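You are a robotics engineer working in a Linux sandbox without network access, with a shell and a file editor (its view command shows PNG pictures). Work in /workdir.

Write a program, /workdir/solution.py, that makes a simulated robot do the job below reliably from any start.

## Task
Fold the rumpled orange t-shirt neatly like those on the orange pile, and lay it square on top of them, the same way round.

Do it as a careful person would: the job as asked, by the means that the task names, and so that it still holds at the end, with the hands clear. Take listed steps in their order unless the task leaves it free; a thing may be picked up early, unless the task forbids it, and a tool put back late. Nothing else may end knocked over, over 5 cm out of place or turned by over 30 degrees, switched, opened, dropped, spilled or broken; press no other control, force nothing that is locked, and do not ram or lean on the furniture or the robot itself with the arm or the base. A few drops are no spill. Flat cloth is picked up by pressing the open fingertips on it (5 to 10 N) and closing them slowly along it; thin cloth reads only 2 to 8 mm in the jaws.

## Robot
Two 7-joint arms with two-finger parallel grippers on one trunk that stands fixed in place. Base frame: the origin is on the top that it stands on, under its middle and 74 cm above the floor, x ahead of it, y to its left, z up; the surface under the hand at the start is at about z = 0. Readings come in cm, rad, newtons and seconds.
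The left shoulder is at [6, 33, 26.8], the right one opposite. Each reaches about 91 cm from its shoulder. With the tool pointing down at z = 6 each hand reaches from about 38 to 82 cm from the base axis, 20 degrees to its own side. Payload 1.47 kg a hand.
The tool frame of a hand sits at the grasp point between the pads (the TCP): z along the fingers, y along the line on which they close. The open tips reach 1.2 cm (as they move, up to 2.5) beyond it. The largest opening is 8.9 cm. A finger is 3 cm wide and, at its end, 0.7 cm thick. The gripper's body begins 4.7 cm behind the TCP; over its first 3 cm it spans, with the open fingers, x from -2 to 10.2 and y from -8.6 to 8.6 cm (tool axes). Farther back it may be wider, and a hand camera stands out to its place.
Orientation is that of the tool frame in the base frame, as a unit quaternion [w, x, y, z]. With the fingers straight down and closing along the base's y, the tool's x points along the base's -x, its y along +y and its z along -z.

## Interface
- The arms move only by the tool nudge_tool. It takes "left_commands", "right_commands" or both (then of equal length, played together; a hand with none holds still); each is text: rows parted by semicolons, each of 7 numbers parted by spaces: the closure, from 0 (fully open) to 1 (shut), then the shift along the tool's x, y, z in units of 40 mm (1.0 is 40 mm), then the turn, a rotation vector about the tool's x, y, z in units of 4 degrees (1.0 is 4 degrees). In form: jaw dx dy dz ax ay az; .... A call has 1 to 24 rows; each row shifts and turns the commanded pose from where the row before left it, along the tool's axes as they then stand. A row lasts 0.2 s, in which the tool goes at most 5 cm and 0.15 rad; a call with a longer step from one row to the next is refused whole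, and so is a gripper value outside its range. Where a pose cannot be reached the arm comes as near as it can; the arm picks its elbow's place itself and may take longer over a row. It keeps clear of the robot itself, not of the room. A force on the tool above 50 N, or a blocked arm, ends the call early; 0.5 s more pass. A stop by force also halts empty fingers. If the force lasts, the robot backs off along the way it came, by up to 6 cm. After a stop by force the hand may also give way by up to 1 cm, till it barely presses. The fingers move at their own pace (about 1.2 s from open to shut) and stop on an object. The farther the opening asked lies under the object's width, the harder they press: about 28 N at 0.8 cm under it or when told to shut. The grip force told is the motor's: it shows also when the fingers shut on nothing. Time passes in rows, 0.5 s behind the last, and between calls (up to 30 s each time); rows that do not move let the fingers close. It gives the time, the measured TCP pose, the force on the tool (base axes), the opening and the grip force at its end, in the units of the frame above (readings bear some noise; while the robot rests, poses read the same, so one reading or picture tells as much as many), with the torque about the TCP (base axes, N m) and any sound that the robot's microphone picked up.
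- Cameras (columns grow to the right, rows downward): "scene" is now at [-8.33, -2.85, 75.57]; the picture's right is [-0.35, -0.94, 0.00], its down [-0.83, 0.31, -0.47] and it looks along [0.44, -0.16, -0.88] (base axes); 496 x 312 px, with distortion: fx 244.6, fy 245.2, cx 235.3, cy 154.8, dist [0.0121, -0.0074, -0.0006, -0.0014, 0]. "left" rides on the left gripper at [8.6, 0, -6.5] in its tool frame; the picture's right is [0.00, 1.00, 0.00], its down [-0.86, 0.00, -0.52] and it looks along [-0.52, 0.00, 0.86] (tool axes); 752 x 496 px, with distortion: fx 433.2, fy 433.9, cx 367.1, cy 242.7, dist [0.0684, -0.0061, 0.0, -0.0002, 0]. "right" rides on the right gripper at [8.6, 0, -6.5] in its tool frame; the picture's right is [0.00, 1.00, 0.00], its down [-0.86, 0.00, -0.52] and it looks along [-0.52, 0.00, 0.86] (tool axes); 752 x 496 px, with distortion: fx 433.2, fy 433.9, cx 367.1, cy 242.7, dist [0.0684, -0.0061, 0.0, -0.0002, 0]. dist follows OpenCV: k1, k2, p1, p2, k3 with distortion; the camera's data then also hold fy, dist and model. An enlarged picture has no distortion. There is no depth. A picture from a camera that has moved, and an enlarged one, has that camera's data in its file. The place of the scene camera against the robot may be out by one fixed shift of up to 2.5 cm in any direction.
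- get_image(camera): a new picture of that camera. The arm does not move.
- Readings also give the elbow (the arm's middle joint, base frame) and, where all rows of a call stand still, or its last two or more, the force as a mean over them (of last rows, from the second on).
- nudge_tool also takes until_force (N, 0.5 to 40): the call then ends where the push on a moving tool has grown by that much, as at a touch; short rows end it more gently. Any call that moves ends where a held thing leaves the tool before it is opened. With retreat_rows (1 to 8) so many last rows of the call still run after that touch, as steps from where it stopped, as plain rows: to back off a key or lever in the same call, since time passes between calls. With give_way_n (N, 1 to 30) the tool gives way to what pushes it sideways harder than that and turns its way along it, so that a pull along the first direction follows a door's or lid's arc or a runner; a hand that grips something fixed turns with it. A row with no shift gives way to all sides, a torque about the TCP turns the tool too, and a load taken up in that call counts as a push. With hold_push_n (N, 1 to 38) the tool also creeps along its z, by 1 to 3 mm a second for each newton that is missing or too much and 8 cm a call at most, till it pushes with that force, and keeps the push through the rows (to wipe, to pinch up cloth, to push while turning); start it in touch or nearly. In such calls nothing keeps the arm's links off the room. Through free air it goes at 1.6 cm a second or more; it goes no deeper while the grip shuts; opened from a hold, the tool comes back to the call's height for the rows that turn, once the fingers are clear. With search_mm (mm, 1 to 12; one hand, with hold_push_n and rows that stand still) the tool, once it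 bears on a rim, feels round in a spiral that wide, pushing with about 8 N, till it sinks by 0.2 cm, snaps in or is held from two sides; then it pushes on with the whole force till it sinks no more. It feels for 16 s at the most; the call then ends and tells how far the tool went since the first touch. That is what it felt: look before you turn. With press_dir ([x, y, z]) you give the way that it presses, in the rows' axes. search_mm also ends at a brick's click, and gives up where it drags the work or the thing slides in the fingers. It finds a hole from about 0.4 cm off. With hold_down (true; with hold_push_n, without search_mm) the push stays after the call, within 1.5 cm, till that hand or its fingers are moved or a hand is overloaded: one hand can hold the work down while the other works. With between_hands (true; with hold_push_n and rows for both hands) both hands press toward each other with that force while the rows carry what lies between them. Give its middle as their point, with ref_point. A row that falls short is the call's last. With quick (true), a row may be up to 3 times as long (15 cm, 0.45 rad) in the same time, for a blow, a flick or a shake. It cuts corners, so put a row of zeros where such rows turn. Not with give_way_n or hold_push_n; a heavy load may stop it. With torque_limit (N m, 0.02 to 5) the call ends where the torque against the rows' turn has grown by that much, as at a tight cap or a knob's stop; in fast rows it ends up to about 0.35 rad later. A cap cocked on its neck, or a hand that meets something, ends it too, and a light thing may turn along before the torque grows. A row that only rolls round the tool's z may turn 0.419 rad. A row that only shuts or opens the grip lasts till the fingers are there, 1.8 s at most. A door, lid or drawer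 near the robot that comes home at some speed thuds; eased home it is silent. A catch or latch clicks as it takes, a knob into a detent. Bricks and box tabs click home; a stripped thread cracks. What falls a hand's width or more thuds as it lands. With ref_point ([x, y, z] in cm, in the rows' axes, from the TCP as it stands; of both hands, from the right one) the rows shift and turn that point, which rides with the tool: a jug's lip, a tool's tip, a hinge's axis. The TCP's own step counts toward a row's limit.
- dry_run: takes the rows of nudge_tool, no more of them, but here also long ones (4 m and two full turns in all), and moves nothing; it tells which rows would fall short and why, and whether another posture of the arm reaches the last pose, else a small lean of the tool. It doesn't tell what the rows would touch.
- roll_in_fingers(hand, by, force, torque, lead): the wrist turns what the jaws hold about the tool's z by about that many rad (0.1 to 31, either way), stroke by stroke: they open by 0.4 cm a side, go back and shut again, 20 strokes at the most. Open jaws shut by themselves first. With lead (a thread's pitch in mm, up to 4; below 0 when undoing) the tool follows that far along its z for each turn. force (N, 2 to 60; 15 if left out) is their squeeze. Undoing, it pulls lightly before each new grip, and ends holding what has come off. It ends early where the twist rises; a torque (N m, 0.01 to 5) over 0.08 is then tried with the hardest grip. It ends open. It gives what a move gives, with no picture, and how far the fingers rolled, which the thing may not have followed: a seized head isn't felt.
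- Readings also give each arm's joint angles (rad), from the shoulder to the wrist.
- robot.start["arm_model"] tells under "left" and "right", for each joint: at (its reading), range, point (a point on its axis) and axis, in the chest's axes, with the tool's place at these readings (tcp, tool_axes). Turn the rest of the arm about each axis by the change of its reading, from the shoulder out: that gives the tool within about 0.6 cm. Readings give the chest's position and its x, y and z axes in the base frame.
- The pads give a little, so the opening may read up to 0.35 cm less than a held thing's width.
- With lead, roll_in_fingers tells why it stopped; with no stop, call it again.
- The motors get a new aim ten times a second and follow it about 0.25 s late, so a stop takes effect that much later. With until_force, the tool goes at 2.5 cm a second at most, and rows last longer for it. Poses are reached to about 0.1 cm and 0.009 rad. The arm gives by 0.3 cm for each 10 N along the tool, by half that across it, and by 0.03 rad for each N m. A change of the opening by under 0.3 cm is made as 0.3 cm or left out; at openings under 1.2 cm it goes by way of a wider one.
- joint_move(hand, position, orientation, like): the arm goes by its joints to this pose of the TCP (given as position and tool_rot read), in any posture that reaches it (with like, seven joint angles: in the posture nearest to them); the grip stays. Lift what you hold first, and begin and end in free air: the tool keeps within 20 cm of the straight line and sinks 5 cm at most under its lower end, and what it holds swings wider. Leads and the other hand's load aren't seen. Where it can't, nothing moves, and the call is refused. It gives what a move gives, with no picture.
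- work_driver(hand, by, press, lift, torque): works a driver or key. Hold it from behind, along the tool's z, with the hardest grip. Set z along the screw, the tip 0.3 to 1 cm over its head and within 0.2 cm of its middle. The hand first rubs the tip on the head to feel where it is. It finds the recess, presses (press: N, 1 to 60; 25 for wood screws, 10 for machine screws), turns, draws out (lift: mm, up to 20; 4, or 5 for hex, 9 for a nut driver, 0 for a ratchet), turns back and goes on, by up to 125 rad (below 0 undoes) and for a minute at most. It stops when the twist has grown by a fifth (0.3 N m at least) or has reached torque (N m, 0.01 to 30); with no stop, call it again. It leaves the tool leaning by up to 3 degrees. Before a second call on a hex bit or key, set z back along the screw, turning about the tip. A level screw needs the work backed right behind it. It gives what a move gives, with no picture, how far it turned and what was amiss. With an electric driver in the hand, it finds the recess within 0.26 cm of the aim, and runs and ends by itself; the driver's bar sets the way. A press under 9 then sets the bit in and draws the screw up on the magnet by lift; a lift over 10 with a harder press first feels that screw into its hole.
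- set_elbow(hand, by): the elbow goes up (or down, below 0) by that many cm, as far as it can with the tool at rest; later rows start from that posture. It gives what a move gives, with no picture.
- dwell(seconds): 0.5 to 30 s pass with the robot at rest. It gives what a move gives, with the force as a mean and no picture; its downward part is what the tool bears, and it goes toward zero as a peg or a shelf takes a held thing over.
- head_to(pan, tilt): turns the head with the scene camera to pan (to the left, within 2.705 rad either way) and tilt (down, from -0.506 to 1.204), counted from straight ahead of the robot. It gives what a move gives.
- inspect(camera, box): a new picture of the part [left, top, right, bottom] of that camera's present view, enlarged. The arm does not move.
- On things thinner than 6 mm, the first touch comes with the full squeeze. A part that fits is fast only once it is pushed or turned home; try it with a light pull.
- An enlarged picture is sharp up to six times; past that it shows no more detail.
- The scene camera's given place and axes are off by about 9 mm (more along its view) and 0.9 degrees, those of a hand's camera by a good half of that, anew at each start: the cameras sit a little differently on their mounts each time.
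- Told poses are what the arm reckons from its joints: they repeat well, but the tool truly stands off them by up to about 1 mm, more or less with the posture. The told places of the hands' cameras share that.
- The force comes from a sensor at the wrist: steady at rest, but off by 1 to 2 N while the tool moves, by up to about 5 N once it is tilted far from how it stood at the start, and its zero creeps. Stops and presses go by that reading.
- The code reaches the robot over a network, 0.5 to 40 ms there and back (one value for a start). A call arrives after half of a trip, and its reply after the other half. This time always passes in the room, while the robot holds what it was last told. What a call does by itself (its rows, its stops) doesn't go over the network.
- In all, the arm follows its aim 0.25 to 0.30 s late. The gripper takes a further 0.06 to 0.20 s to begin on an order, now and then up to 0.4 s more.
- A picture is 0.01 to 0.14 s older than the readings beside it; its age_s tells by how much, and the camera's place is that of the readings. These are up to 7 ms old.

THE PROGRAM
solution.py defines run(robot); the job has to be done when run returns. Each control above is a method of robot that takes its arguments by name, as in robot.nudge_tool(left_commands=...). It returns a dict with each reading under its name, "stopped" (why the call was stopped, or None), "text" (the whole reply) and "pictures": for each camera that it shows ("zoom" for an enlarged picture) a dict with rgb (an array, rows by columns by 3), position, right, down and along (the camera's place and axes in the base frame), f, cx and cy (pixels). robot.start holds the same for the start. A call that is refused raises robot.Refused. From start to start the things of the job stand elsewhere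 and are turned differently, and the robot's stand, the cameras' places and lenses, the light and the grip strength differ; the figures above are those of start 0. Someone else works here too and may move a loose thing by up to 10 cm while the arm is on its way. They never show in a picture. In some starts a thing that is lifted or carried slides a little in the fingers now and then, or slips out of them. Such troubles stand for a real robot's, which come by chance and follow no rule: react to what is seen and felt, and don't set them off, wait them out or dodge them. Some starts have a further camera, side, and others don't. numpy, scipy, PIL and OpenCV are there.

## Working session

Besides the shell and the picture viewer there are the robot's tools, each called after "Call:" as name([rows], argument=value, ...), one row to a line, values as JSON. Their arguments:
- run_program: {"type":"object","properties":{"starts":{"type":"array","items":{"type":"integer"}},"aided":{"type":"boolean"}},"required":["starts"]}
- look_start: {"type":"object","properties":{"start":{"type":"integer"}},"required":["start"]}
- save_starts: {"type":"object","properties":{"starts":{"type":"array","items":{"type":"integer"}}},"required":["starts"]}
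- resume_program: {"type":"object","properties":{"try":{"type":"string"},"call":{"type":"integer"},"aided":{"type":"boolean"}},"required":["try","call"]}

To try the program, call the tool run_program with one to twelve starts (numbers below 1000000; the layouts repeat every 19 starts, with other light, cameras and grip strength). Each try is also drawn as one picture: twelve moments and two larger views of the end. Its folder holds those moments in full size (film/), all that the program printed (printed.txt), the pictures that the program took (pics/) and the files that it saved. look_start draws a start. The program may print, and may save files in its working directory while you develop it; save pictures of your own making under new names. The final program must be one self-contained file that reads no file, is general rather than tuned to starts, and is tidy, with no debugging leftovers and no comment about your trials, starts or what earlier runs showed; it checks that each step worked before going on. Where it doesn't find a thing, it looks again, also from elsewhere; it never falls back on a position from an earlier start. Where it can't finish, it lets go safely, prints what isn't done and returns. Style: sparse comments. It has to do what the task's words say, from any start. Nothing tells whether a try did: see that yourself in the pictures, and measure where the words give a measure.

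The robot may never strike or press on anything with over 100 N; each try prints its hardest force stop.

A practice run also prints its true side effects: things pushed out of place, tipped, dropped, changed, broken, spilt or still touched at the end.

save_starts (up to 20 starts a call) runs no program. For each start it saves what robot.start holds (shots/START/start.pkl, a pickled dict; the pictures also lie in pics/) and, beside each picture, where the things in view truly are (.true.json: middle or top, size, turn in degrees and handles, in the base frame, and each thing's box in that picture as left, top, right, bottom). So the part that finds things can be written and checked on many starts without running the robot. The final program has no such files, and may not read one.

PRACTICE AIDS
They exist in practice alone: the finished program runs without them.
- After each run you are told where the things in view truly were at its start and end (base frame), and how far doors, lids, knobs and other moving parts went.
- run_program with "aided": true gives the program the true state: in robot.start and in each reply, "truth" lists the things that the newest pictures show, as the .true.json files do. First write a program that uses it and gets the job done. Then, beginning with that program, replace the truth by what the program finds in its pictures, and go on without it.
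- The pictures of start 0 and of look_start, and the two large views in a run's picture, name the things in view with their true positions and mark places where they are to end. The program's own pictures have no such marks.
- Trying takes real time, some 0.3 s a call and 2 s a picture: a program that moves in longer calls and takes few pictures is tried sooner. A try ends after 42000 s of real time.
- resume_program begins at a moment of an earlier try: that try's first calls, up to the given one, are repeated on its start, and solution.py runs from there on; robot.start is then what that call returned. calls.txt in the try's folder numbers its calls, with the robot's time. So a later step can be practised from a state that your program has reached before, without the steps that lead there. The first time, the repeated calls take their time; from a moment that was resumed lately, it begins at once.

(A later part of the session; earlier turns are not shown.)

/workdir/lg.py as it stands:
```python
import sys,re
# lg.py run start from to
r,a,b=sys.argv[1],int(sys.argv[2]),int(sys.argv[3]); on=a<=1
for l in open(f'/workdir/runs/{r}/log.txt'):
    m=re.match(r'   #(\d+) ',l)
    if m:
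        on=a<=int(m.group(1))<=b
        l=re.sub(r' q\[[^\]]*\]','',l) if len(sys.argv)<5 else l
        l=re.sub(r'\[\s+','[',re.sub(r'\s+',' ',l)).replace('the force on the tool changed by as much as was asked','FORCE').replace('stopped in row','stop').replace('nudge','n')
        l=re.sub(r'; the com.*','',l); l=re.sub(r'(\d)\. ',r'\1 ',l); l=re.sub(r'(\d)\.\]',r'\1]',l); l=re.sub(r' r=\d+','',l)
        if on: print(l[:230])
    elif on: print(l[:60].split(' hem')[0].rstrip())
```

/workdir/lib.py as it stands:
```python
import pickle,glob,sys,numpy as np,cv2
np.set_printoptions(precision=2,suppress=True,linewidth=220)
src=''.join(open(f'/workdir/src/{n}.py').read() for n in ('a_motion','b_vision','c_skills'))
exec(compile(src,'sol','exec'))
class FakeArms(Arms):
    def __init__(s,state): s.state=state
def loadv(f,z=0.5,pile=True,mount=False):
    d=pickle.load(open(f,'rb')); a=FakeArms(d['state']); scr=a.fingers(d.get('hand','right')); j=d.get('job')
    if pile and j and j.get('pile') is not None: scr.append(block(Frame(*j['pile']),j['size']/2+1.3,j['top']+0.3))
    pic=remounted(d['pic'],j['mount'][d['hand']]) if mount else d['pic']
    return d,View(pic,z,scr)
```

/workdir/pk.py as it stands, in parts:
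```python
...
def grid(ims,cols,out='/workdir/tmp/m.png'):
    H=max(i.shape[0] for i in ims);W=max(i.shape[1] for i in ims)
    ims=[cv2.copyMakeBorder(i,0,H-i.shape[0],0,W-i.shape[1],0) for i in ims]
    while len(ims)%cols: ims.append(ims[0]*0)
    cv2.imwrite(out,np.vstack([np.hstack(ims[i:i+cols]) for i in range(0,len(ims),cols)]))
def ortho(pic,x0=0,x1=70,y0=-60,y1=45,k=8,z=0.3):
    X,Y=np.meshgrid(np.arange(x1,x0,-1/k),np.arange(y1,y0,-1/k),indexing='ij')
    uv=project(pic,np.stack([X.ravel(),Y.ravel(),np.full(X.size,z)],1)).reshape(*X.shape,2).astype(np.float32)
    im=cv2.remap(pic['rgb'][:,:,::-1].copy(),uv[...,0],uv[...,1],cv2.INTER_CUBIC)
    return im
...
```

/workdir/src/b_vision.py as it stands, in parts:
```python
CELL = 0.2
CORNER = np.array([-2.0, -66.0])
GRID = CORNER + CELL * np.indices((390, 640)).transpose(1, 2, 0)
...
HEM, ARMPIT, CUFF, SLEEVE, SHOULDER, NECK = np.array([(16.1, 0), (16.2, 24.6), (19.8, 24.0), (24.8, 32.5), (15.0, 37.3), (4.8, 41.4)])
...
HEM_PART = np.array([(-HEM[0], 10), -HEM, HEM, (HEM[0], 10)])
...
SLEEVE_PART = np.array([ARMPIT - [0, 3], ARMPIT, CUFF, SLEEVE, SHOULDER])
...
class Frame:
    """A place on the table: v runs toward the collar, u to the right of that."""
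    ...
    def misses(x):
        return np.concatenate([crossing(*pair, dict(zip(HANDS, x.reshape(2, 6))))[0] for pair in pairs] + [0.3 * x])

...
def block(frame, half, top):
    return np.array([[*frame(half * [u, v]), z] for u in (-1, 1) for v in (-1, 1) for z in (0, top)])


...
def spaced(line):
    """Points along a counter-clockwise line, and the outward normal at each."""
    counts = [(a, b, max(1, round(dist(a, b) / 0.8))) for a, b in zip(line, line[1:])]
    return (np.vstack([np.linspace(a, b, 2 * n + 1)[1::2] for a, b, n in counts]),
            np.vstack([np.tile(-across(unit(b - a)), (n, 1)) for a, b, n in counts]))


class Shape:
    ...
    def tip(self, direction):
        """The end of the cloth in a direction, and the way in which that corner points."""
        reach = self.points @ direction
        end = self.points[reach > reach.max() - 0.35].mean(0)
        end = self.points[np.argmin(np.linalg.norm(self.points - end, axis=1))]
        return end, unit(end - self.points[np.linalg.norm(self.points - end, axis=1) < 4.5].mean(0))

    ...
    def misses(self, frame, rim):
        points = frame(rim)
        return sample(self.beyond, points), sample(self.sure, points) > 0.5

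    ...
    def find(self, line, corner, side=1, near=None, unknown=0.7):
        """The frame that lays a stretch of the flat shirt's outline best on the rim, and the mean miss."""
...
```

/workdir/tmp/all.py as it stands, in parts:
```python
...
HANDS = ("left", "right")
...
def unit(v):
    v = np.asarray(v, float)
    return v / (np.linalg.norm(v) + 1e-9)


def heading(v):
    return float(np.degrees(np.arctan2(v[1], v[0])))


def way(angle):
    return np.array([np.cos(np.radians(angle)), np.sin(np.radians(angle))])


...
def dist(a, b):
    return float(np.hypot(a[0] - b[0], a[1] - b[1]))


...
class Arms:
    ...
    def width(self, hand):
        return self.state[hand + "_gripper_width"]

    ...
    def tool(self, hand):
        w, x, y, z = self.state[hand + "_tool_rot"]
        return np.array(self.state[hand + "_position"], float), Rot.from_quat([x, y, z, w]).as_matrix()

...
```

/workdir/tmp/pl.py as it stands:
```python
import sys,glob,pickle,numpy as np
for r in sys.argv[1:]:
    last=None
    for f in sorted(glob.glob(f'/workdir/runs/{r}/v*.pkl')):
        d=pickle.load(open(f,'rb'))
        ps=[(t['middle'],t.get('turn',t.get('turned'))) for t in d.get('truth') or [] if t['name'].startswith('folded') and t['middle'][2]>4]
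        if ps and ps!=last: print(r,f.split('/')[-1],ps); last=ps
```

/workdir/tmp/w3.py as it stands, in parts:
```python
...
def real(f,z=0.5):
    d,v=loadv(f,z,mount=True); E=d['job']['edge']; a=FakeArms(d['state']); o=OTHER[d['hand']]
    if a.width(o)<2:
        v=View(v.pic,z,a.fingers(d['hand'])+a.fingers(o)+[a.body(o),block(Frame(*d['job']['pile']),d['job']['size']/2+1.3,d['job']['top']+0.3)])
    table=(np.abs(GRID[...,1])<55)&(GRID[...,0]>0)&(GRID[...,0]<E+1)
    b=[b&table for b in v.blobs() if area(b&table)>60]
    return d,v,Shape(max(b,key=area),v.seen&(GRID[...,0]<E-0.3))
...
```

View /workdir/tmp/m.png

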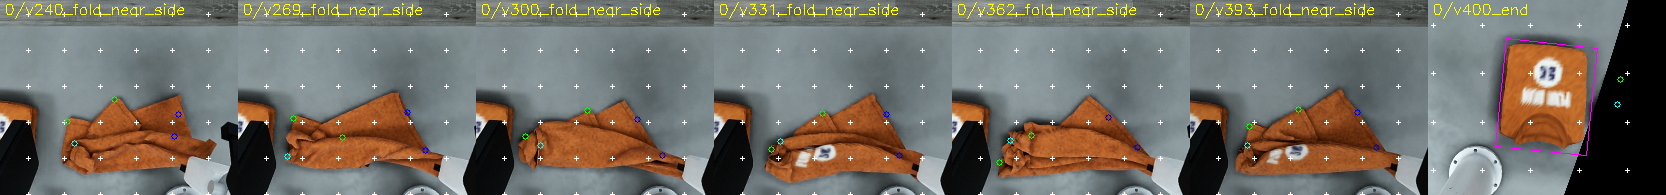

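```bash
cd /workdir; sed -i "s/t\['middle'\]/t['centre']/g; s/t.get('turn',t.get('turned'))/t['yaw']/" tmp/pl.py; python3 tmp/pl.py 012_start17 012_start7 012_start0 012_start14 012_start2| cut -c1-150; cat tmp/w3.py | head -20
```

```text
012_start17 v009_survey.pkl [([35.1, 16.9, 5.2], 109.0)]
012_start17 v106_stack.pkl [([35.5, 17.6, 5.2], 106.0)]
012_start17 v117_check_pile.pkl [([36.2, 17.6, 5.2], 109.0)]
012_start7 v010_survey.pkl [([35.1, 19.3, 5.2], 77.0)]
012_start0 v010_survey.pkl [([24.9, 16.7, 5.2], 84.0)]
012_start0 v134_fold_near_side.pkl [([25.0, 17.0, 5.2], 85.0)]
012_start14 v009_survey.pkl [([28.4, 18.4, 5.2], 89.0)]
012_start14 v219_lay_by_lowest.pkl [([28.4, 18.5, 5.2], 89.0)]
012_start2 v010_survey.pkl [([35.3, 20.6, 5.2], 107.0)]
import sys; sys.path.insert(0,'/workdir'); sys.path.insert(0,'/workdir/tmp')
from lib import *
def real(f,z=0.5):
    d,v=loadv(f,z,mount=True); E=d['job']['edge']; a=FakeArms(d['state']); o=OTHER[d['hand']]
    if a.width(o)<2:
        v=View(v.pic,z,a.fingers(d['hand'])+a.fingers(o)+[a.body(o),block(Frame(*d['job']['pile']),d['job']['size']/2+1.3,d['job']['top']+0.3)])
    table=(np.abs(GRID[...,1])<55)&(GRID[...,0]>0)&(GRID[...,0]<E+1)
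    b=[b&table for b in v.blobs() if area(b&table)>60]
    return d,v,Shape(max(b,key=area),v.seen&(GRID[...,0]<E-0.3))
if __name__=='__main__':
    for f in sorted(glob.glob(f'/workdir/runs/{sys.argv[1]}_*/v*_fold_far_side.pkl')):
        d,v,sh=real(f); t=next(t for t in d['truth'] if t['name']=='orange t-shirt'); C=np.array(t['own_corners'])[:,:2]
        fr,m=sh.find(SIDE_PART,HEM,1,Frame(sh.tip(way(-45))[0]-[HEM[0],0],90),0.4)
        sl,m2=sh.find(SLEEVE_PART,SLEEVE,1,fr,0.4)
        try: ex=[sh.extent(fr,v=a) for a in (3,15,32)]+[sh.extent(fr,u=a) for a in (-5,0,5)]
        except Exception as e: ex=e
        S=sh.sleeves()
        print(f.split('start')[-1][:-18].ljust(8),'%.2f'%m,fr.origin.round(1),round(fr.angle),'sl %.2f'%m2,fr.local(sl(SLEEVE)).round(1),round(sl.angle),np.round(ex,1).tolist() if type(ex) is list else ex,'A%.0f'%area(sh.cloth),'pr%.0f'%area(v.print_on(sh.cloth)),{s:bool(sh.hem_corner(F,s)) for s,F in S.items()})
```

```bash
cd /workdir; cat > tmp/w5.py <<'E'
from w3 import *
from multiprocessing import Pool
def one(f):
    try: d,v,sh=real(f)
    except Exception as e: return None
    t=next((t for t in d['truth'] or [] if t['name']=='orange t-shirt'),None)
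    if not t: return None
    C=np.array(t['own_corners']); a=FakeArms(d['state'])
    held=[h for h in HANDS if a.width(h)<2]
    T,out=sh.tip(way(0))
    ds=[dist(T,c) for c in C]; k=int(np.argmin(ds))
    hk=''
    if held:
        P=a.tool(held[0])[0]; dd=np.linalg.norm(C-P,axis=1); hk='%s:%s%.0f'%(held[0][0],'HHSS'[int(np.argmin(dd))],dd.min())
    short=np.array([CUFF+(ARMPIT-CUFF)*0.55,CUFF,SLEEVE,SHOULDER])
    r=[]
    for side in (1,-1):
        F,m=sh.find(short,SLEEVE,side); e=min(dist(F(SLEEVE*[side,1]),c) for c in C[2:])
        F2,m2=sh.find(SLEEVE_PART,SLEEVE,side); e2=min(dist(F2(SLEEVE*[side,1]),c) for c in C[2:])
        r.append((m,side,e,dist(F(SLEEVE*[side,1]),T),m2,e2))
    m,side,e,dt,m2,e2=min(r)
    return '%-14s %-6s T%s %s%.0f | side%2d %.2f err%3.0f dT%3.0f | full %.2f err%3.0f | other %.2f | hem %.2f'%(f.split('runs/')[1].replace('_start','/')[1:-19],hk,T.round().astype(int),'HHSS'[k],ds[k],side,m,e,dt,m2,e2,max(r)[0],sh.find(HEM_PART,HEM)[1])
if __name__=='__main__':
    fs=[f for r in sys.argv[1:] for f in sorted(glob.glob(f'/workdir/runs/{r}/v*_fold_near_side.pkl'))]
    with Pool(2) as p:
        for l in p.map(one,fs):
            if l: print(l)
E
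cd tmp; time python3 w5.py '012_*'
```

```text
12/0/v024             T[ 42 -11] H10 | side 1 0.31 err  5 dT 25 | full 0.45 err  5 | other 0.43 | hem 0.58
12/0/v047      r:S3   T[ 45 -27] H1 | side-1 0.70 err  8 dT 30 | full 0.70 err  8 | other 0.70 | hem 0.61
12/0/v074      r:H3   T[ 47 -19] S0 | side 1 0.23 err  2 dT  1 | full 0.25 err  2 | other 0.47 | hem 0.70
12/0/v091             T[ 54 -14] S1 | side 1 0.19 err  2 dT  1 | full 0.33 err  2 | other 0.25 | hem 0.58
12/0/v125             T[ 45 -36] H3 | side 1 0.26 err 35 dT  2 | full 0.49 err 35 | other 0.26 | hem 0.48
12/0/v134             T[ 45 -36] H3 | side-1 0.26 err 35 dT  2 | full 0.49 err 35 | other 0.26 | hem 0.49
12/0/v162      r:H6   T[ 38 -24] H4 | side 1 0.60 err 19 dT 26 | full 0.60 err 15 | other 0.70 | hem 0.44
12/0/v194      r:H4   T[ 47 -21] S0 | side 1 0.17 err  1 dT  2 | full 0.17 err  2 | other 0.61 | hem 0.66
12/0/v215             T[ 55 -18] S1 | side 1 0.16 err  1 dT  1 | full 0.24 err  2 | other 0.23 | hem 0.57
12/0/v240      r:H4   T[ 37 -31] H5 | side 1 0.26 err 18 dT  1 | full 0.48 err 18 | other 0.29 | hem 0.49
12/0/v269      r:H6   T[ 38 -25] H7 | side-1 0.38 err 12 dT 37 | full 0.70 err 27 | other 0.39 | hem 0.70
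12/0/v300      r:H6   T[ 36 -23] H6 | side-1 0.54 err  4 dT 33 | full 0.70 err 29 | other 0.55 | hem 0.58
12/0/v331      r:H5   T[ 38 -26] H7 | side 1 0.27 err 15 dT  1 | full 0.36 err  6 | other 0.28 | hem 0.47
12/0/v362      r:H7   T[ 37 -20] H8 | side 1 0.32 err  4 dT 33 | full 0.55 err  4 | other 0.33 | hem 0.37
12/0/v393      r:H7   T[ 39 -24] H8 | side 1 0.40 err 13 dT  1 | full 0.63 err 14 | other 0.41 | hem 0.38
12/14/v023            T[ 30 -15] S10 | side 1 0.26 err  5 dT 25 | full 0.41 err  5 | other 0.45 | hem 0.70
12/14/v051     r:S20  T[ 31 -32] S1 | side 1 0.33 err 26 dT 38 | full 0.46 err 26 | other 0.59 | hem 0.48
12/14/v081     r:S3   T[ 33 -14] S0 | side-1 0.47 err 21 dT 21 | full 0.65 err 20 | other 0.56 | hem 0.52
12/14/v113     r:S2   T[42 -5] S1 | side-1 0.23 err  2 dT  2 | full 0.63 err 17 | other 0.53 | hem 0.70
12/14/v144     r:S2   T[ 30 -12] H1 | side-1 0.43 err  1 dT 18 | full 0.52 err  1 | other 0.47 | hem 0.70
12/14/v174     r:H4   T[ 37 -33] S2 | side 1 0.42 err  9 dT  8 | full 0.47 err  9 | other 0.47 | hem 0.51
12/14/v204     r:S3   T[40 -4] S1 | side-1 0.50 err  9 dT 43 | full 0.70 err  7 | other 0.70 | hem 0.70
12/14/v235     r:S2   T[ 38 -18] H7 | side-1 0.61 err 16 dT 35 | full 0.70 err 12 | other 0.70 | hem 0.70
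12/14/v267     r:S20  T[ 35 -20] S1 | side-1 0.64 err 13 dT 22 | full 0.70 err 27 | other 0.67 | hem 0.40
12/14/v300     r:S2   T[37 -6] S6 | side-1 0.35 err  1 dT  7 | full 0.70 err 12 | other 0.70 | hem 0.70
12/14/v334     r:S6   T[38 -7] S0 | side-1 0.41 err 12 dT 37 | full 0.70 err  3 | other 0.70 | hem 0.70
12/14/v365     r:S2   T[ 46 -29] H2 | side 1 0.30 err 23 dT  2 | full 0.70 err 11 | other 0.32 | hem 0.17
12/14/v394     r:H2   T[ 39 -23] H1 | side-1 0.39 err 28 dT 29 | full 0.70 err 27 | other 0.70 | hem 0.33
12/17/v023            T[ 45 -13] H10 | side 1 0.31 err  5 dT 25 | full 0.45 err  5 | other 0.43 | hem 0.59
12/17/v041     r:S3   T[ 40 -19] H1 | side 1 0.35 err 20 dT  1 | full 0.70 err  8 | other 0.60 | hem 0.70
12/17/v064     r:H1   T[ 43 -28] S0 | side 1 0.23 err  2 dT  2 | full 0.20 err  2 | other 0.50 | hem 0.70
12/17/v078            T[ 60 -12] S1 | side 1 0.21 err  1 dT  1 | full 0.25 err  1 | other 0.30 | hem 0.70
12/2/v024             T[ 47 -20] S9 | side 1 0.29 err  5 dT 25 | full 0.47 err  5 | other 0.42 | hem 0.85
12/2/v052      r:S3   T[ 45 -26] H2 | side 1 0.50 err  9 dT 31 | full 0.63 err  9 | other 0.58 | hem 0.16
12/2/v083      r:H2   T[ 42 -21] S0 | side-1 0.56 err 31 dT 31 | full 0.64 err 31 | other 0.61 | hem 0.70
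12/2/v116      r:S2   T[44 -4] S6 | side-1 0.26 err  2 dT  8 | full 0.25 err  2 | other 0.33 | hem 0.70
12/2/v131      r:S2   T[ 48 -24] H3 | side-1 0.30 err 21 dT 29 | full 0.70 err  7 | other 0.30 | hem 0.16
12/2/v160      r:H3   T[ 40 -20] S0 | side-1 0.65 err 25 dT 25 | full 0.70 err  8 | other 0.70 | hem 0.70
12/2/v192      r:S2   T[42 -6] S7 | side-1 0.31 err  2 dT  9 | full 0.70 err 10 | other 0.49 | hem 0.70
12/2/v224      r:S7   T[ 40 -10] S0 | side 1 0.48 err  6 dT 35 | full 0.70 err  3 | other 0.57 | hem 0.70
12/2/v255      r:S2   T[49 -1] S0 | side-1 0.19 err  2 dT  2 | full 0.18 err  2 | other 0.70 | hem 0.70
12/2/v272      r:S2   T[ 48 -26] H3 | side-1 0.30 err  8 dT 44 | full 0.56 err  7 | other 0.31 | hem 0.19
12/2/v302      r:H1   T[ 39 -21] S3 | side-1 0.39 err  4 dT  1 | full 0.70 err  6 | other 0.60 | hem 0.57
12/2/v334      r:S5   T[ 44 -27] H2 | side 1 0.28 err 16 dT 30 | full 0.70 err  6 | other 0.29 | hem 0.17
12/2/v362      r:H2   T[ 37 -15] H0 | side 1 0.44 err 11 dT 33 | full 0.70 err 29 | other 0.51 | hem 0.70
12/7/v024             T[ 55 -20] H12 | side 1 0.27 err  4 dT 21 | full 0.45 err  4 | other 0.41 | hem 0.73
12/7/v051      r:S3   T[ 39 -16] H1 | side 1 0.70 err  9 dT 27 | full 0.70 err  9 | other 0.70 | hem 0.32
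12/7/v079      r:H2   T[ 46 -23] S0 | side 1 0.22 err  1 dT  2 | full 0.24 err  1 | other 0.35 | hem 0.67
12/7/v096             T[58 -5] S1 | side-1 0.18 err  2 dT 50 | full 0.20 err  2 | other 0.30 | hem 0.50
12/7/v125      r:S7   T[ 37 -10] H2 | side-1 0.37 err 18 dT  1 | full 0.70 err  5 | other 0.39 | hem 0.44
12/7/v159      r:H2   T[ 46 -23] S1 | side 1 0.59 err 24 dT 24 | full 0.23 err  2 | other 0.70 | hem 0.66
12/7/v176             T[58 -8] S1 | side-1 0.13 err  1 dT 50 | full 0.16 err  1 | other 0.17 | hem 0.55
12/9/v023             T[41 -9] S9 | side 1 0.31 err  5 dT 25 | full 0.44 err  5 | other 0.45 | hem 0.88
12/9/v051      r:S3   T[ 38 -15] H0 | side-1 0.27 err  2 dT 20 | full 0.70 err  7 | other 0.32 | hem 0.55
12/9/v082      r:H2   T[ 44 -25] S0 | side 1 0.27 err  1 dT  2 | full 0.23 err  1 | other 0.58 | hem 0.70
12/9/v103             T[55 -5] S1 | side 1 0.17 err  1 dT  1 | full 0.23 err  1 | other 0.28 | hem 0.70
real	0m33.530s
user	1m4.450s
sys	0m0.685s
```

```bash
cd /workdir; cat > tmp/w6.py <<'E'
from w3 import *
import pk
ims=[]
for a in sys.argv[2:]:
    p=a.split(':'); n=int(p[1])
    for f in sorted(glob.glob(f'/workdir/runs/{sys.argv[1]}_start{p[0]}/v*_lay_by_lowest.pkl'))[:n]:
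        d,v,sh=real(f); j=d['job']; room=block(Frame(*j['pile']),j['size']/2+0.7,0)[:,1].min()
        start=np.array([min(j['edge']-9,50),min(room-9,6)]); end=FakeArms(d['state']).tool('right')[0][:2]; back=unit(start-end)
        x0,x1,y0,y1,kk=15,60,-46,6,4.6
        im=pk.ortho(v.pic,x0,x1,y0,y1,kk,0.6); px=lambda p:(int((y1-p[1])*kk),int((x1-p[0])*kk))
        T,o=sh.tip(back); cv2.arrowedLine(im,px(T),px(T+4*o),(255,0,255),1)
        t=next((t for t in d.get('truth') or [] if t['name']=='orange t-shirt'),None)
        if t:
            for q,c in zip(t['own_corners']+[t['neck']],[(255,0,0),(255,0,0),(0,255,0),(0,255,0),(255,255,0)]): cv2.circle(im,px(q),3,c,1)
        cv2.putText(im,f.split('start')[-1][:-18]+' %.0f'%dist(T,end),(4,14),0,0.5,(0,255,255),1); ims.append(im)
pk.grid(ims,7)
E
cd tmp; python3 w6.py 012 0:4 2:8 7:4 9:2 17:2 14:8; cd ..; python3 lg.py 012_start0 30 46
```

```text
 #30 n5 t=33.3 l[37.5 34 44.4] F[-0.6 0.5 0.4] w8.88 r[25.9 1.1 2.9] F[1.1 -0.3 7 ] w0.4 
take_corner ->  t=33
 #32 n11 t=36.1 l[37.4 34 44.4] F[-0.4 0.7 0 ] w8.88 r[47.7 -3.8 55.9] F[0.2 0.1 -0.6] w0.33 
 #34 n16 t=40.6 l[45.4 -9.5 40.6] F[-0.8 0.5 -0.3] w8.88 r[24.9 -46.5 19.4] F[0.1 0.2 -0.2] w0.33 
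 #37 n8 t=43.6 l[40.7 -17.8 4.9] F[-0.1 -0.1 0.3] w4.39 r[24.9 -46.5 19.4] F[0.2 0.2 -0.3] w0.33 
 #39 n4 t=44.9 l[40.6 -18 3.2] F[-1.9 -1 9.4] w4.52 r[24.9 -46.5 19.4] F[0.1 0.1 -0.3] w0.33 
 #41 n5 t=47.0 l[39.8 -19.2 2.7] F[0.2 1.9 10.5] w2.24 r[24.9 -46.5 19.4] F[0.1 0.2 -0.3] w0.33 
 #43 n5 t=49.9 l[39.6 -19.1 9.9] F[-0.4 -0.2 -0.1] w3.64 r[24.9 -46.5 19.4] F[0.2 0.1 -0.3] w0.33 
lay_by_lowest -> FAIL t=50
fold_near_side -> FAIL t=50
NOTE SETBACK a pinch took no cloth
 #45 n6 t=51.9 l[40.9 -9.7 55.2] F[-0.5 1 0.1] w8.88 r[24.9 -46.5 19.4] F[0 -0.2 -0.3] w0.33 
NOTE seen [] corner
```

View /workdir/tmp/m.png

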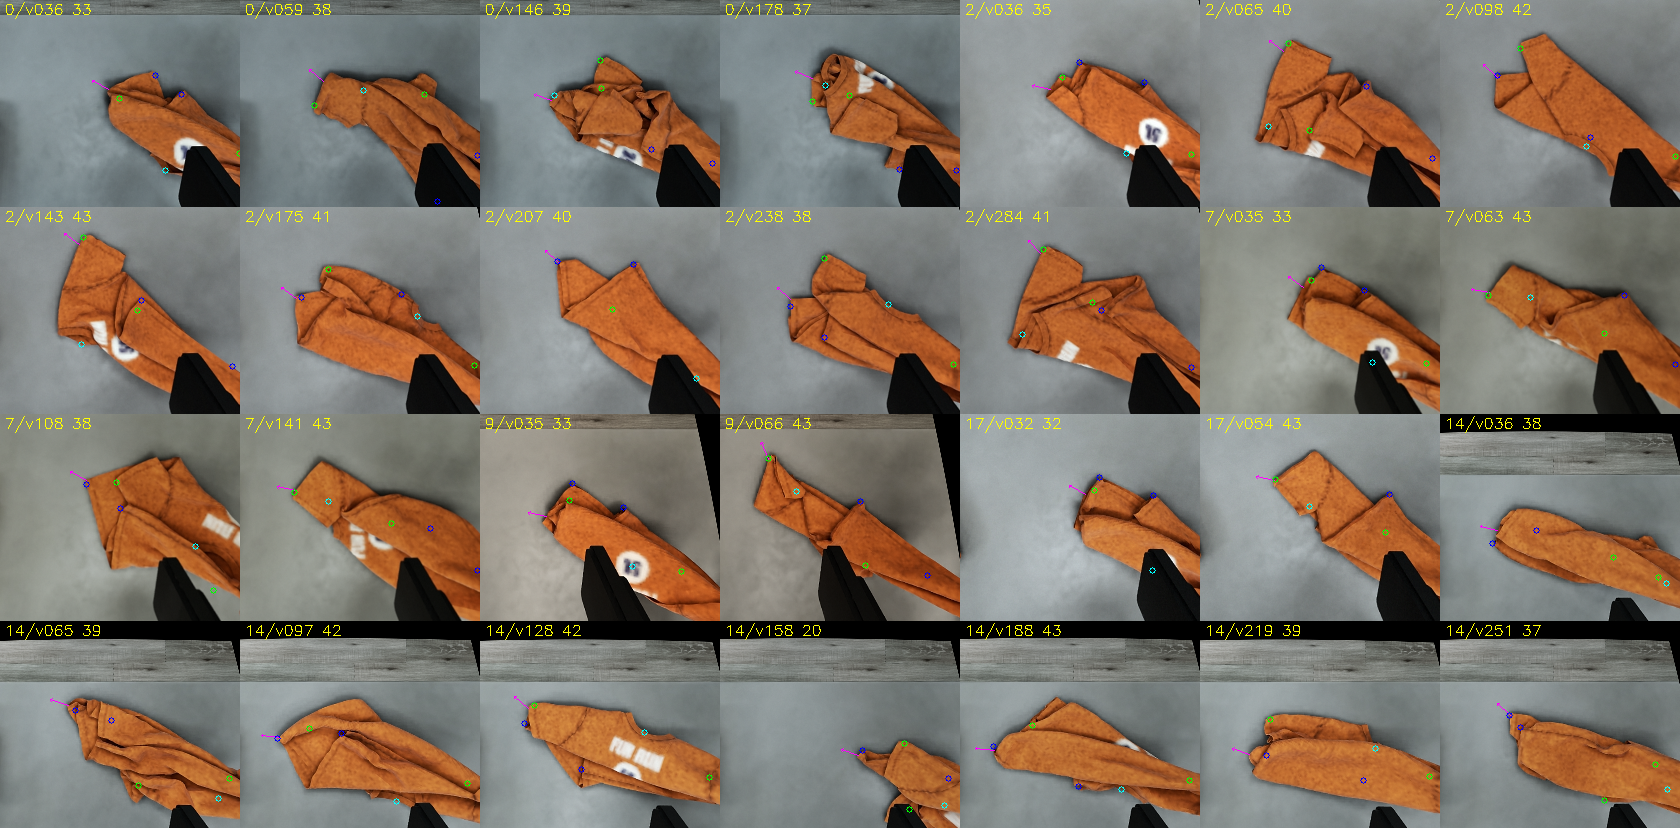

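```bash
cd /workdir/tmp; python3 w3.py 012 | cut -c1-200; python3 w3.py 011 | cut -c1-200; cat ../sim/go.py
```

```text
0/v108   0.23 [ 28.1 -38.5] 86 sl 0.25 [26.1 31.4] 82 [[-8.2, 16.2], [-9.1, 16.2], [-9.8, 25.2], [-0.4, 41.7], [-0.3, 41.0], [-0.2, 41.9]] A1116 pr0 {1: True}
0/v213   0.72 [ 25.9 -35.8] 92 sl 0.40 [70.2  2.8] 124 [[-5.2, 16.2], [-3.7, 29.7], [-3.6, 14.4], [-0.9, 27.3], [-2.1, 33.3], [-0.1, 33.1]] A837 pr8 {1: False}
17/v076  0.25 [ 26.8 -35.9] 66 sl 0.24 [21.1 35.7] 81 [[-3.3, 16.1], [-8.0, 16.4], [-12.8, 20.0], [7.4, 36.0], [-0.6, 37.7], [-1.1, 37.8]] A960 pr6 {1: True}
17/v089  0.11 [ 34. -40.] 87 sl 0.23 [25.2 33.8] 86 [[-8.4, 16.1], [-9.3, 16.3], [-9.9, 24.2], [-0.4, 42.5], [-0.1, 42.0], [-0.0, 42.9]] A1146 pr0 {1: True}
7/v194   0.10 [ 34.7 -36.3] 90 sl 0.40 [42.9 19.8] -22 [[-10.1, 16.2], [-10.2, 16.1], [-9.8, 25.1], [0.3, 43.4], [0.1, 42.6], [0.1, 43.6]] A1176 pr0 {}
9/v101   0.18 [ 20.2 -26.3] 63 sl 0.23 [22.3 35.4] 76 [[-1.2, 16.1], [-6.7, 16.4], [-13.1, 21.2], [10.9, 36.0], [0.3, 38.4], [-0.7, 38.0]] A938 pr13 {1: True}
9/v120   0.08 [ 29.8 -28.2] 90 sl 0.26 [25.5 33.8] 87 [[-9.3, 16.2], [-9.1, 16.3], [-8.7, 24.4], [-0.1, 42.6], [-0.0, 42.3], [0.0, 43.3]] A1122 pr0 {1: True}
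0/v128   0.09 [ 30.6 -38.6] 83 sl 0.25 [25.7 33. ] 78 [[-10.1, 16.1], [-10.5, 16.3], [-10.1, 24.0], [-0.1, 36.0], [-0.1, 37.0], [-0.1, 38.2]] A1058 pr0 {}
0/v289   0.40 [ 68.  -22.7] -43 sl 0.40 [24.8 32.5] -55 the shirt is out of shape A1134 pr59 {}
0/v385   0.13 [ 29.9 -37.3] 85 sl 0.29 [25.9 33.1] 78 [[-9.4, 16.2], [-9.6, 16.3], [-9.6, 24.0], [-0.2, 34.3], [-0.2, 35.0], [-0.2, 35.5]] A987 pr0 {}
13/v204  0.11 [ 34.3 -29.2] 89 sl 0.16 [25.5 33.4] 85 [[-9.6, 16.1], [-9.5, 16.4], [-9.5, 24.6], [-0.3, 42.6], [-0.3, 42.0], [-0.0, 42.5]] A1153 pr0 {1: True}
13/v241  0.10 [ 34.7 -30.2] 85 sl 0.15 [25.5 33.1] 81 [[-9.1, 16.3], [-10.1, 16.2], [-10.1, 24.2], [0.2, 42.6], [0.1, 41.8], [0.1, 43.3]] A1161 pr0 {}
14/v128  0.14 [ 28.1 -35.3] 82 sl 0.40 [24.8 32.5] 82 [[-9.6, 16.1], [-10.0, 16.3], [-10.3, 16.3], [-0.3, 34.9], [-0.2, 35.8], [-0.1, 36.2]] A942 pr0 {}
2/v117   0.12 [ 34.1 -34. ] 85 sl 0.31 [25.4 33.1] 80 [[-9.4, 16.1], [-9.2, 16.3], [-8.8, 24.4], [-0.8, 33.2], [-0.3, 33.6], [-0.1, 34.1]] A936 pr0 {}
7/v085   0.10 [ 34.1 -36. ] 86 sl 0.17 [25.6 33.7] 83 [[-9.6, 16.1], [-9.3, 16.3], [-8.8, 24.6], [0.1, 35.0], [-0.1, 35.5], [-0.1, 36.4]] A995 pr0 {}
9/v368   0.12 [ 31.7 -29. ] 88 sl 0.15 [25.3 33.7] 85 [[-10.5, 16.2], [-10.8, 16.3], [-10.8, 24.2], [-0.2, 42.8], [-0.1, 42.1], [-0.1, 43.2]] A1197 pr0 {}
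9/v403   0.09 [ 31.1 -29.6] 87 sl 0.22 [25.6 33.2] 83 [[-10.2, 16.2], [-10.7, 16.2], [-11.0, 24.1], [-0.2, 42.5], [-0.1, 42.0], [0.0, 43.1]] A1193 pr0 {}
9/v439   0.08 [ 30.9 -29.9] 86 sl 0.20 [25.7 32.9] 80 [[-9.9, 16.2], [-10.6, 16.2], [-11.1, 24.0], [-0.2, 42.5], [-0.2, 42.1], [0.1, 43.1]] A1193 pr0 {}
"""usage: go.py start [key=value ...]; runs the sources on the mock, with a film in tmp/f<start>.png"""
import sys,time,types,mock,pk,numpy as np,cv2,pickle
np.set_printoptions(precision=1,suppress=True,linewidth=220)
def relax(s):
    import os
    for a,b in (('NECK[1] - 2 or','NECK[1] - 6 or'),('- NECK[1] - 1) > 3.5','- NECK[1] - 1) > 7'),('shape.cloth)) > 8','shape.cloth)) > 20'),('half).max() > 2.7','half).max() > 3.7'),('miss > 0.35 or','miss > 0.5 or')): s=s.replace(a,b)
    for kv in os.environ.get('SUB','').split(';'):
        if kv: a,b=kv.split('=>'); assert a in s; s=s.replace(a,b)
    return s
def load():
    S=types.ModuleType('S'); src=''.join(open(f'/workdir/src/{n}.py').read() for n in ('a_motion','b_vision','c_skills')); src=relax(src); open('/workdir/tmp/all.py','w').write(src)
    exec(compile(src,'/workdir/tmp/all.py','exec'),S.__dict__); return S
TOP=((34,0,125),(34,0,0),(1,0,0),760)
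import os; TAG=os.environ.get('TAG','a')
NAMES=['H','H','S','S','N']
def held(m,h):
    G=m.grip[h]
    if not G: return '-'
    uv=mock.C.UV[G['i']]; c=uv.mean(0)
    return '(%.0f,%.0f%s%s w%.2f)'%(*c,' spread' if np.ptp(uv,axis=0).max()>8 else '',{2:' F',1:' B',3:''}[int(2*(mock.C.SIDE[G['i']]>=0).any()+(mock.C.SIDE[G['i']]<=0).any())],G['w'])
def hook(S,m,quiet=False,after=('take_corner','bring_back','lay_out','lay_by_side','fold_near_side','fold_far_side','fold_hem','stack')):
    fmt=lambda a:[np.round(x,2) if isinstance(x,(float,np.floating,list)) else x for x in a]
    S.Job.note=lambda self,*a: print('  t=%.0f'%m.t,*fmt(a))
    def wrap(n,snap):
        f=getattr(S.Job,n)
        def g(self,*a,**k):
            try: r=f(self,*a,**k); return r
            except Exception: r='FAIL'; raise
            finally:
                if not quiet: print('t=%.0f'%m.t,n,*fmt([r] if isinstance(r,(bool,float,str,np.bool_)) else []),held(m,'left'),held(m,'right'),'x%d'%mock.C.crossings(),flush=True)
                if snap: m.snap(TOP,n); film(m,f'/workdir/tmp/f{m.id}.png')
        setattr(S.Job,n,g)
    for n in after: wrap(n,True)
    wrap('pinch',False)
def film(m,out,cols=6,k=0.5): pk.grid([cv2.resize(i,None,fx=k,fy=k,interpolation=cv2.INTER_AREA) for i in m.film],cols,out)
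if __name__=='__main__':
    s=int(sys.argv[1]); kw={k:eval(v) for k,v in (a.split('=') for a in sys.argv[2:])}
    S=load(); S.mounting_errors=lambda shots:{h:np.zeros(6) for h in S.HANDS}; m=mock.Mock(s,err=0,**kw); hook(S,m); t=time.time()
    try: S.run(m)
    finally:
        m.snap(TOP,'end'); film(m,f'/workdir/tmp/f{s}.png'); print('RESULT',s,m.score(),'t=%.0f awake=%.0f real=%.0f'%(m.t,m.awake,time.time()-t))
```

```bash
cd /workdir/tmp; cat > w7.py <<'E'
from w3 import *
for s in (0,2,7,9,14,17):
    f=sorted(glob.glob(f'/workdir/runs/012_start{s}/v*_fold_near_side.pkl'))[0]; d,v,sh=real(f); j=d['job']
    print(s,j['edge'],j['top'],j['size'],j['pile'],GRID[v.seen][:,0].max(), GRID[v.seen&(np.abs(GRID[...,1]+5)<2)][:,0].max())
d,v,sh=real('/workdir/runs/012_start7/v194_fold_far_side.pkl')
im=np.dstack([sh.cloth,sh.known,v.seen]).astype(np.uint8)[::-1,::-1]*120
cv2.imwrite('m.png',im)
fr=Frame([34.7,-36.3],90); rim,n=spaced(SLEEVE_PART); print(np.c_[fr(rim),np.transpose(sh.misses(fr,rim))][::2])
E
python3 w7.py
```

```text
0 57.400000000000006 5.400000000000004 [18.76 22.25] (array([25.18, 16.74]), np.float64(174.05313110351562)) 69.8 69.8
2 62.400000000000006 5.600000000000004 [18.47 22.45] (array([35.35, 20.65]), np.float64(-161.56505393981934)) 68.60000000000001 68.60000000000001
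7 62.2 5.700000000000005 [18.55 22.4 ] (array([35.18, 19.22]), np.float64(168.69007873535156)) 70.4 70.2
9 57.400000000000006 5.5000000000000036 [18.6  22.33] (array([32.78, 28.41]), np.float64(-164.05466556549072)) 68.60000000000001 68.4
14 47.400000000000006 5.5000000000000036 [18.6 22.2] (array([28.5, 18.3]), np.float64(-180.0)) 69.8 69.60000000000001
17 62.400000000000006 5.5000000000000036 [18.74 22.22] (array([35.45, 16.98]), np.float64(-160.82098388671875)) 68.2 68.2
[[ 50.9  -14.32   0.     1.  ]
 [ 50.9  -12.82   0.     1.  ]
 [ 51.26 -11.76   0.16   1.  ]
 [ 52.7  -12.     0.7    1.  ]
 [ 54.14 -12.24   0.74   1.  ]
 [ 55.12 -11.24   0.05   1.  ]
 [ 55.96  -9.82  -0.1    1.  ]
 [ 56.79  -8.4   -0.3    1.  ]
 [ 57.63  -6.99  -0.33   1.  ]
 [ 58.46  -5.57  -0.43   1.  ]
 [ 59.29  -4.15  -0.47   1.  ]
 [ 58.45  -3.29  -1.22   1.  ]
 [ 57.05  -2.6   -1.31   1.  ]
 [ 55.65  -1.91  -1.4    1.  ]
 [ 54.25  -1.23  -1.43   1.  ]
 [ 52.85  -0.54  -1.43   1.  ]
 [ 51.45   0.14  -1.52   1.  ]
 [ 50.05   0.83  -1.56   1.  ]]
```

```bash
cd /workdir/tmp; cat > w7.py <<'E'
from w3 import *
import pk
ims=[]
for f in ('7/v194_fold_far_side','7/v096_fold_near_side','0/v091_fold_near_side','17/v089_fold_far_side'):
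    d,v,sh=real(f'/workdir/runs/012_start{f}.pkl'); T,o=sh.tip(way(0)); near=Frame(T-Frame((0,0),90)(SLEEVE),90)
    F,m=sh.find(SLEEVE_PART,SLEEVE,1,near,1.0); print(f,T,heading(o),F(SLEEVE),F.angle,m)
    x0,x1,y0,y1,kk=42,64,-24,6,14
    im=pk.ortho(v.pic,x0,x1,y0,y1,kk,0.5); px=lambda p:(int((y1-p[1])*kk),int((x1-p[0])*kk))
    cv2.polylines(im,[np.array([px(p) for p in F(SLEEVE_PART)])],False,(0,255,255),1)
    c=max(cv2.findContours(sh.cloth.astype(np.uint8),0,1)[0],key=len)[:,0,::-1]*CELL+CORNER
    cv2.polylines(im,[np.array([px(p) for p in c])],False,(255,0,255),1); ims.append(im)
pk.grid(ims,4)
E
python3 w7.py
```

```text
7/v194_fold_far_side [59.8 -3.6] 8.498558879493473 [60.54 -3.38] 85.565501618268 0.17742468
7/v096_fold_near_side [58.2 -4.8] 8.234461555382467 [59.22 -4.52] 84.51230674727947 0.18086584
0/v091_fold_near_side [ 54.4 -14.2] 1.2714274865948307 [ 55.34 -14.54] 72.96740186018673 0.33404073
17/v089_fold_far_side [60.  -7.8] 7.455912938704009 [60.74 -7.4 ] 85.93181528553379 0.26750258
```

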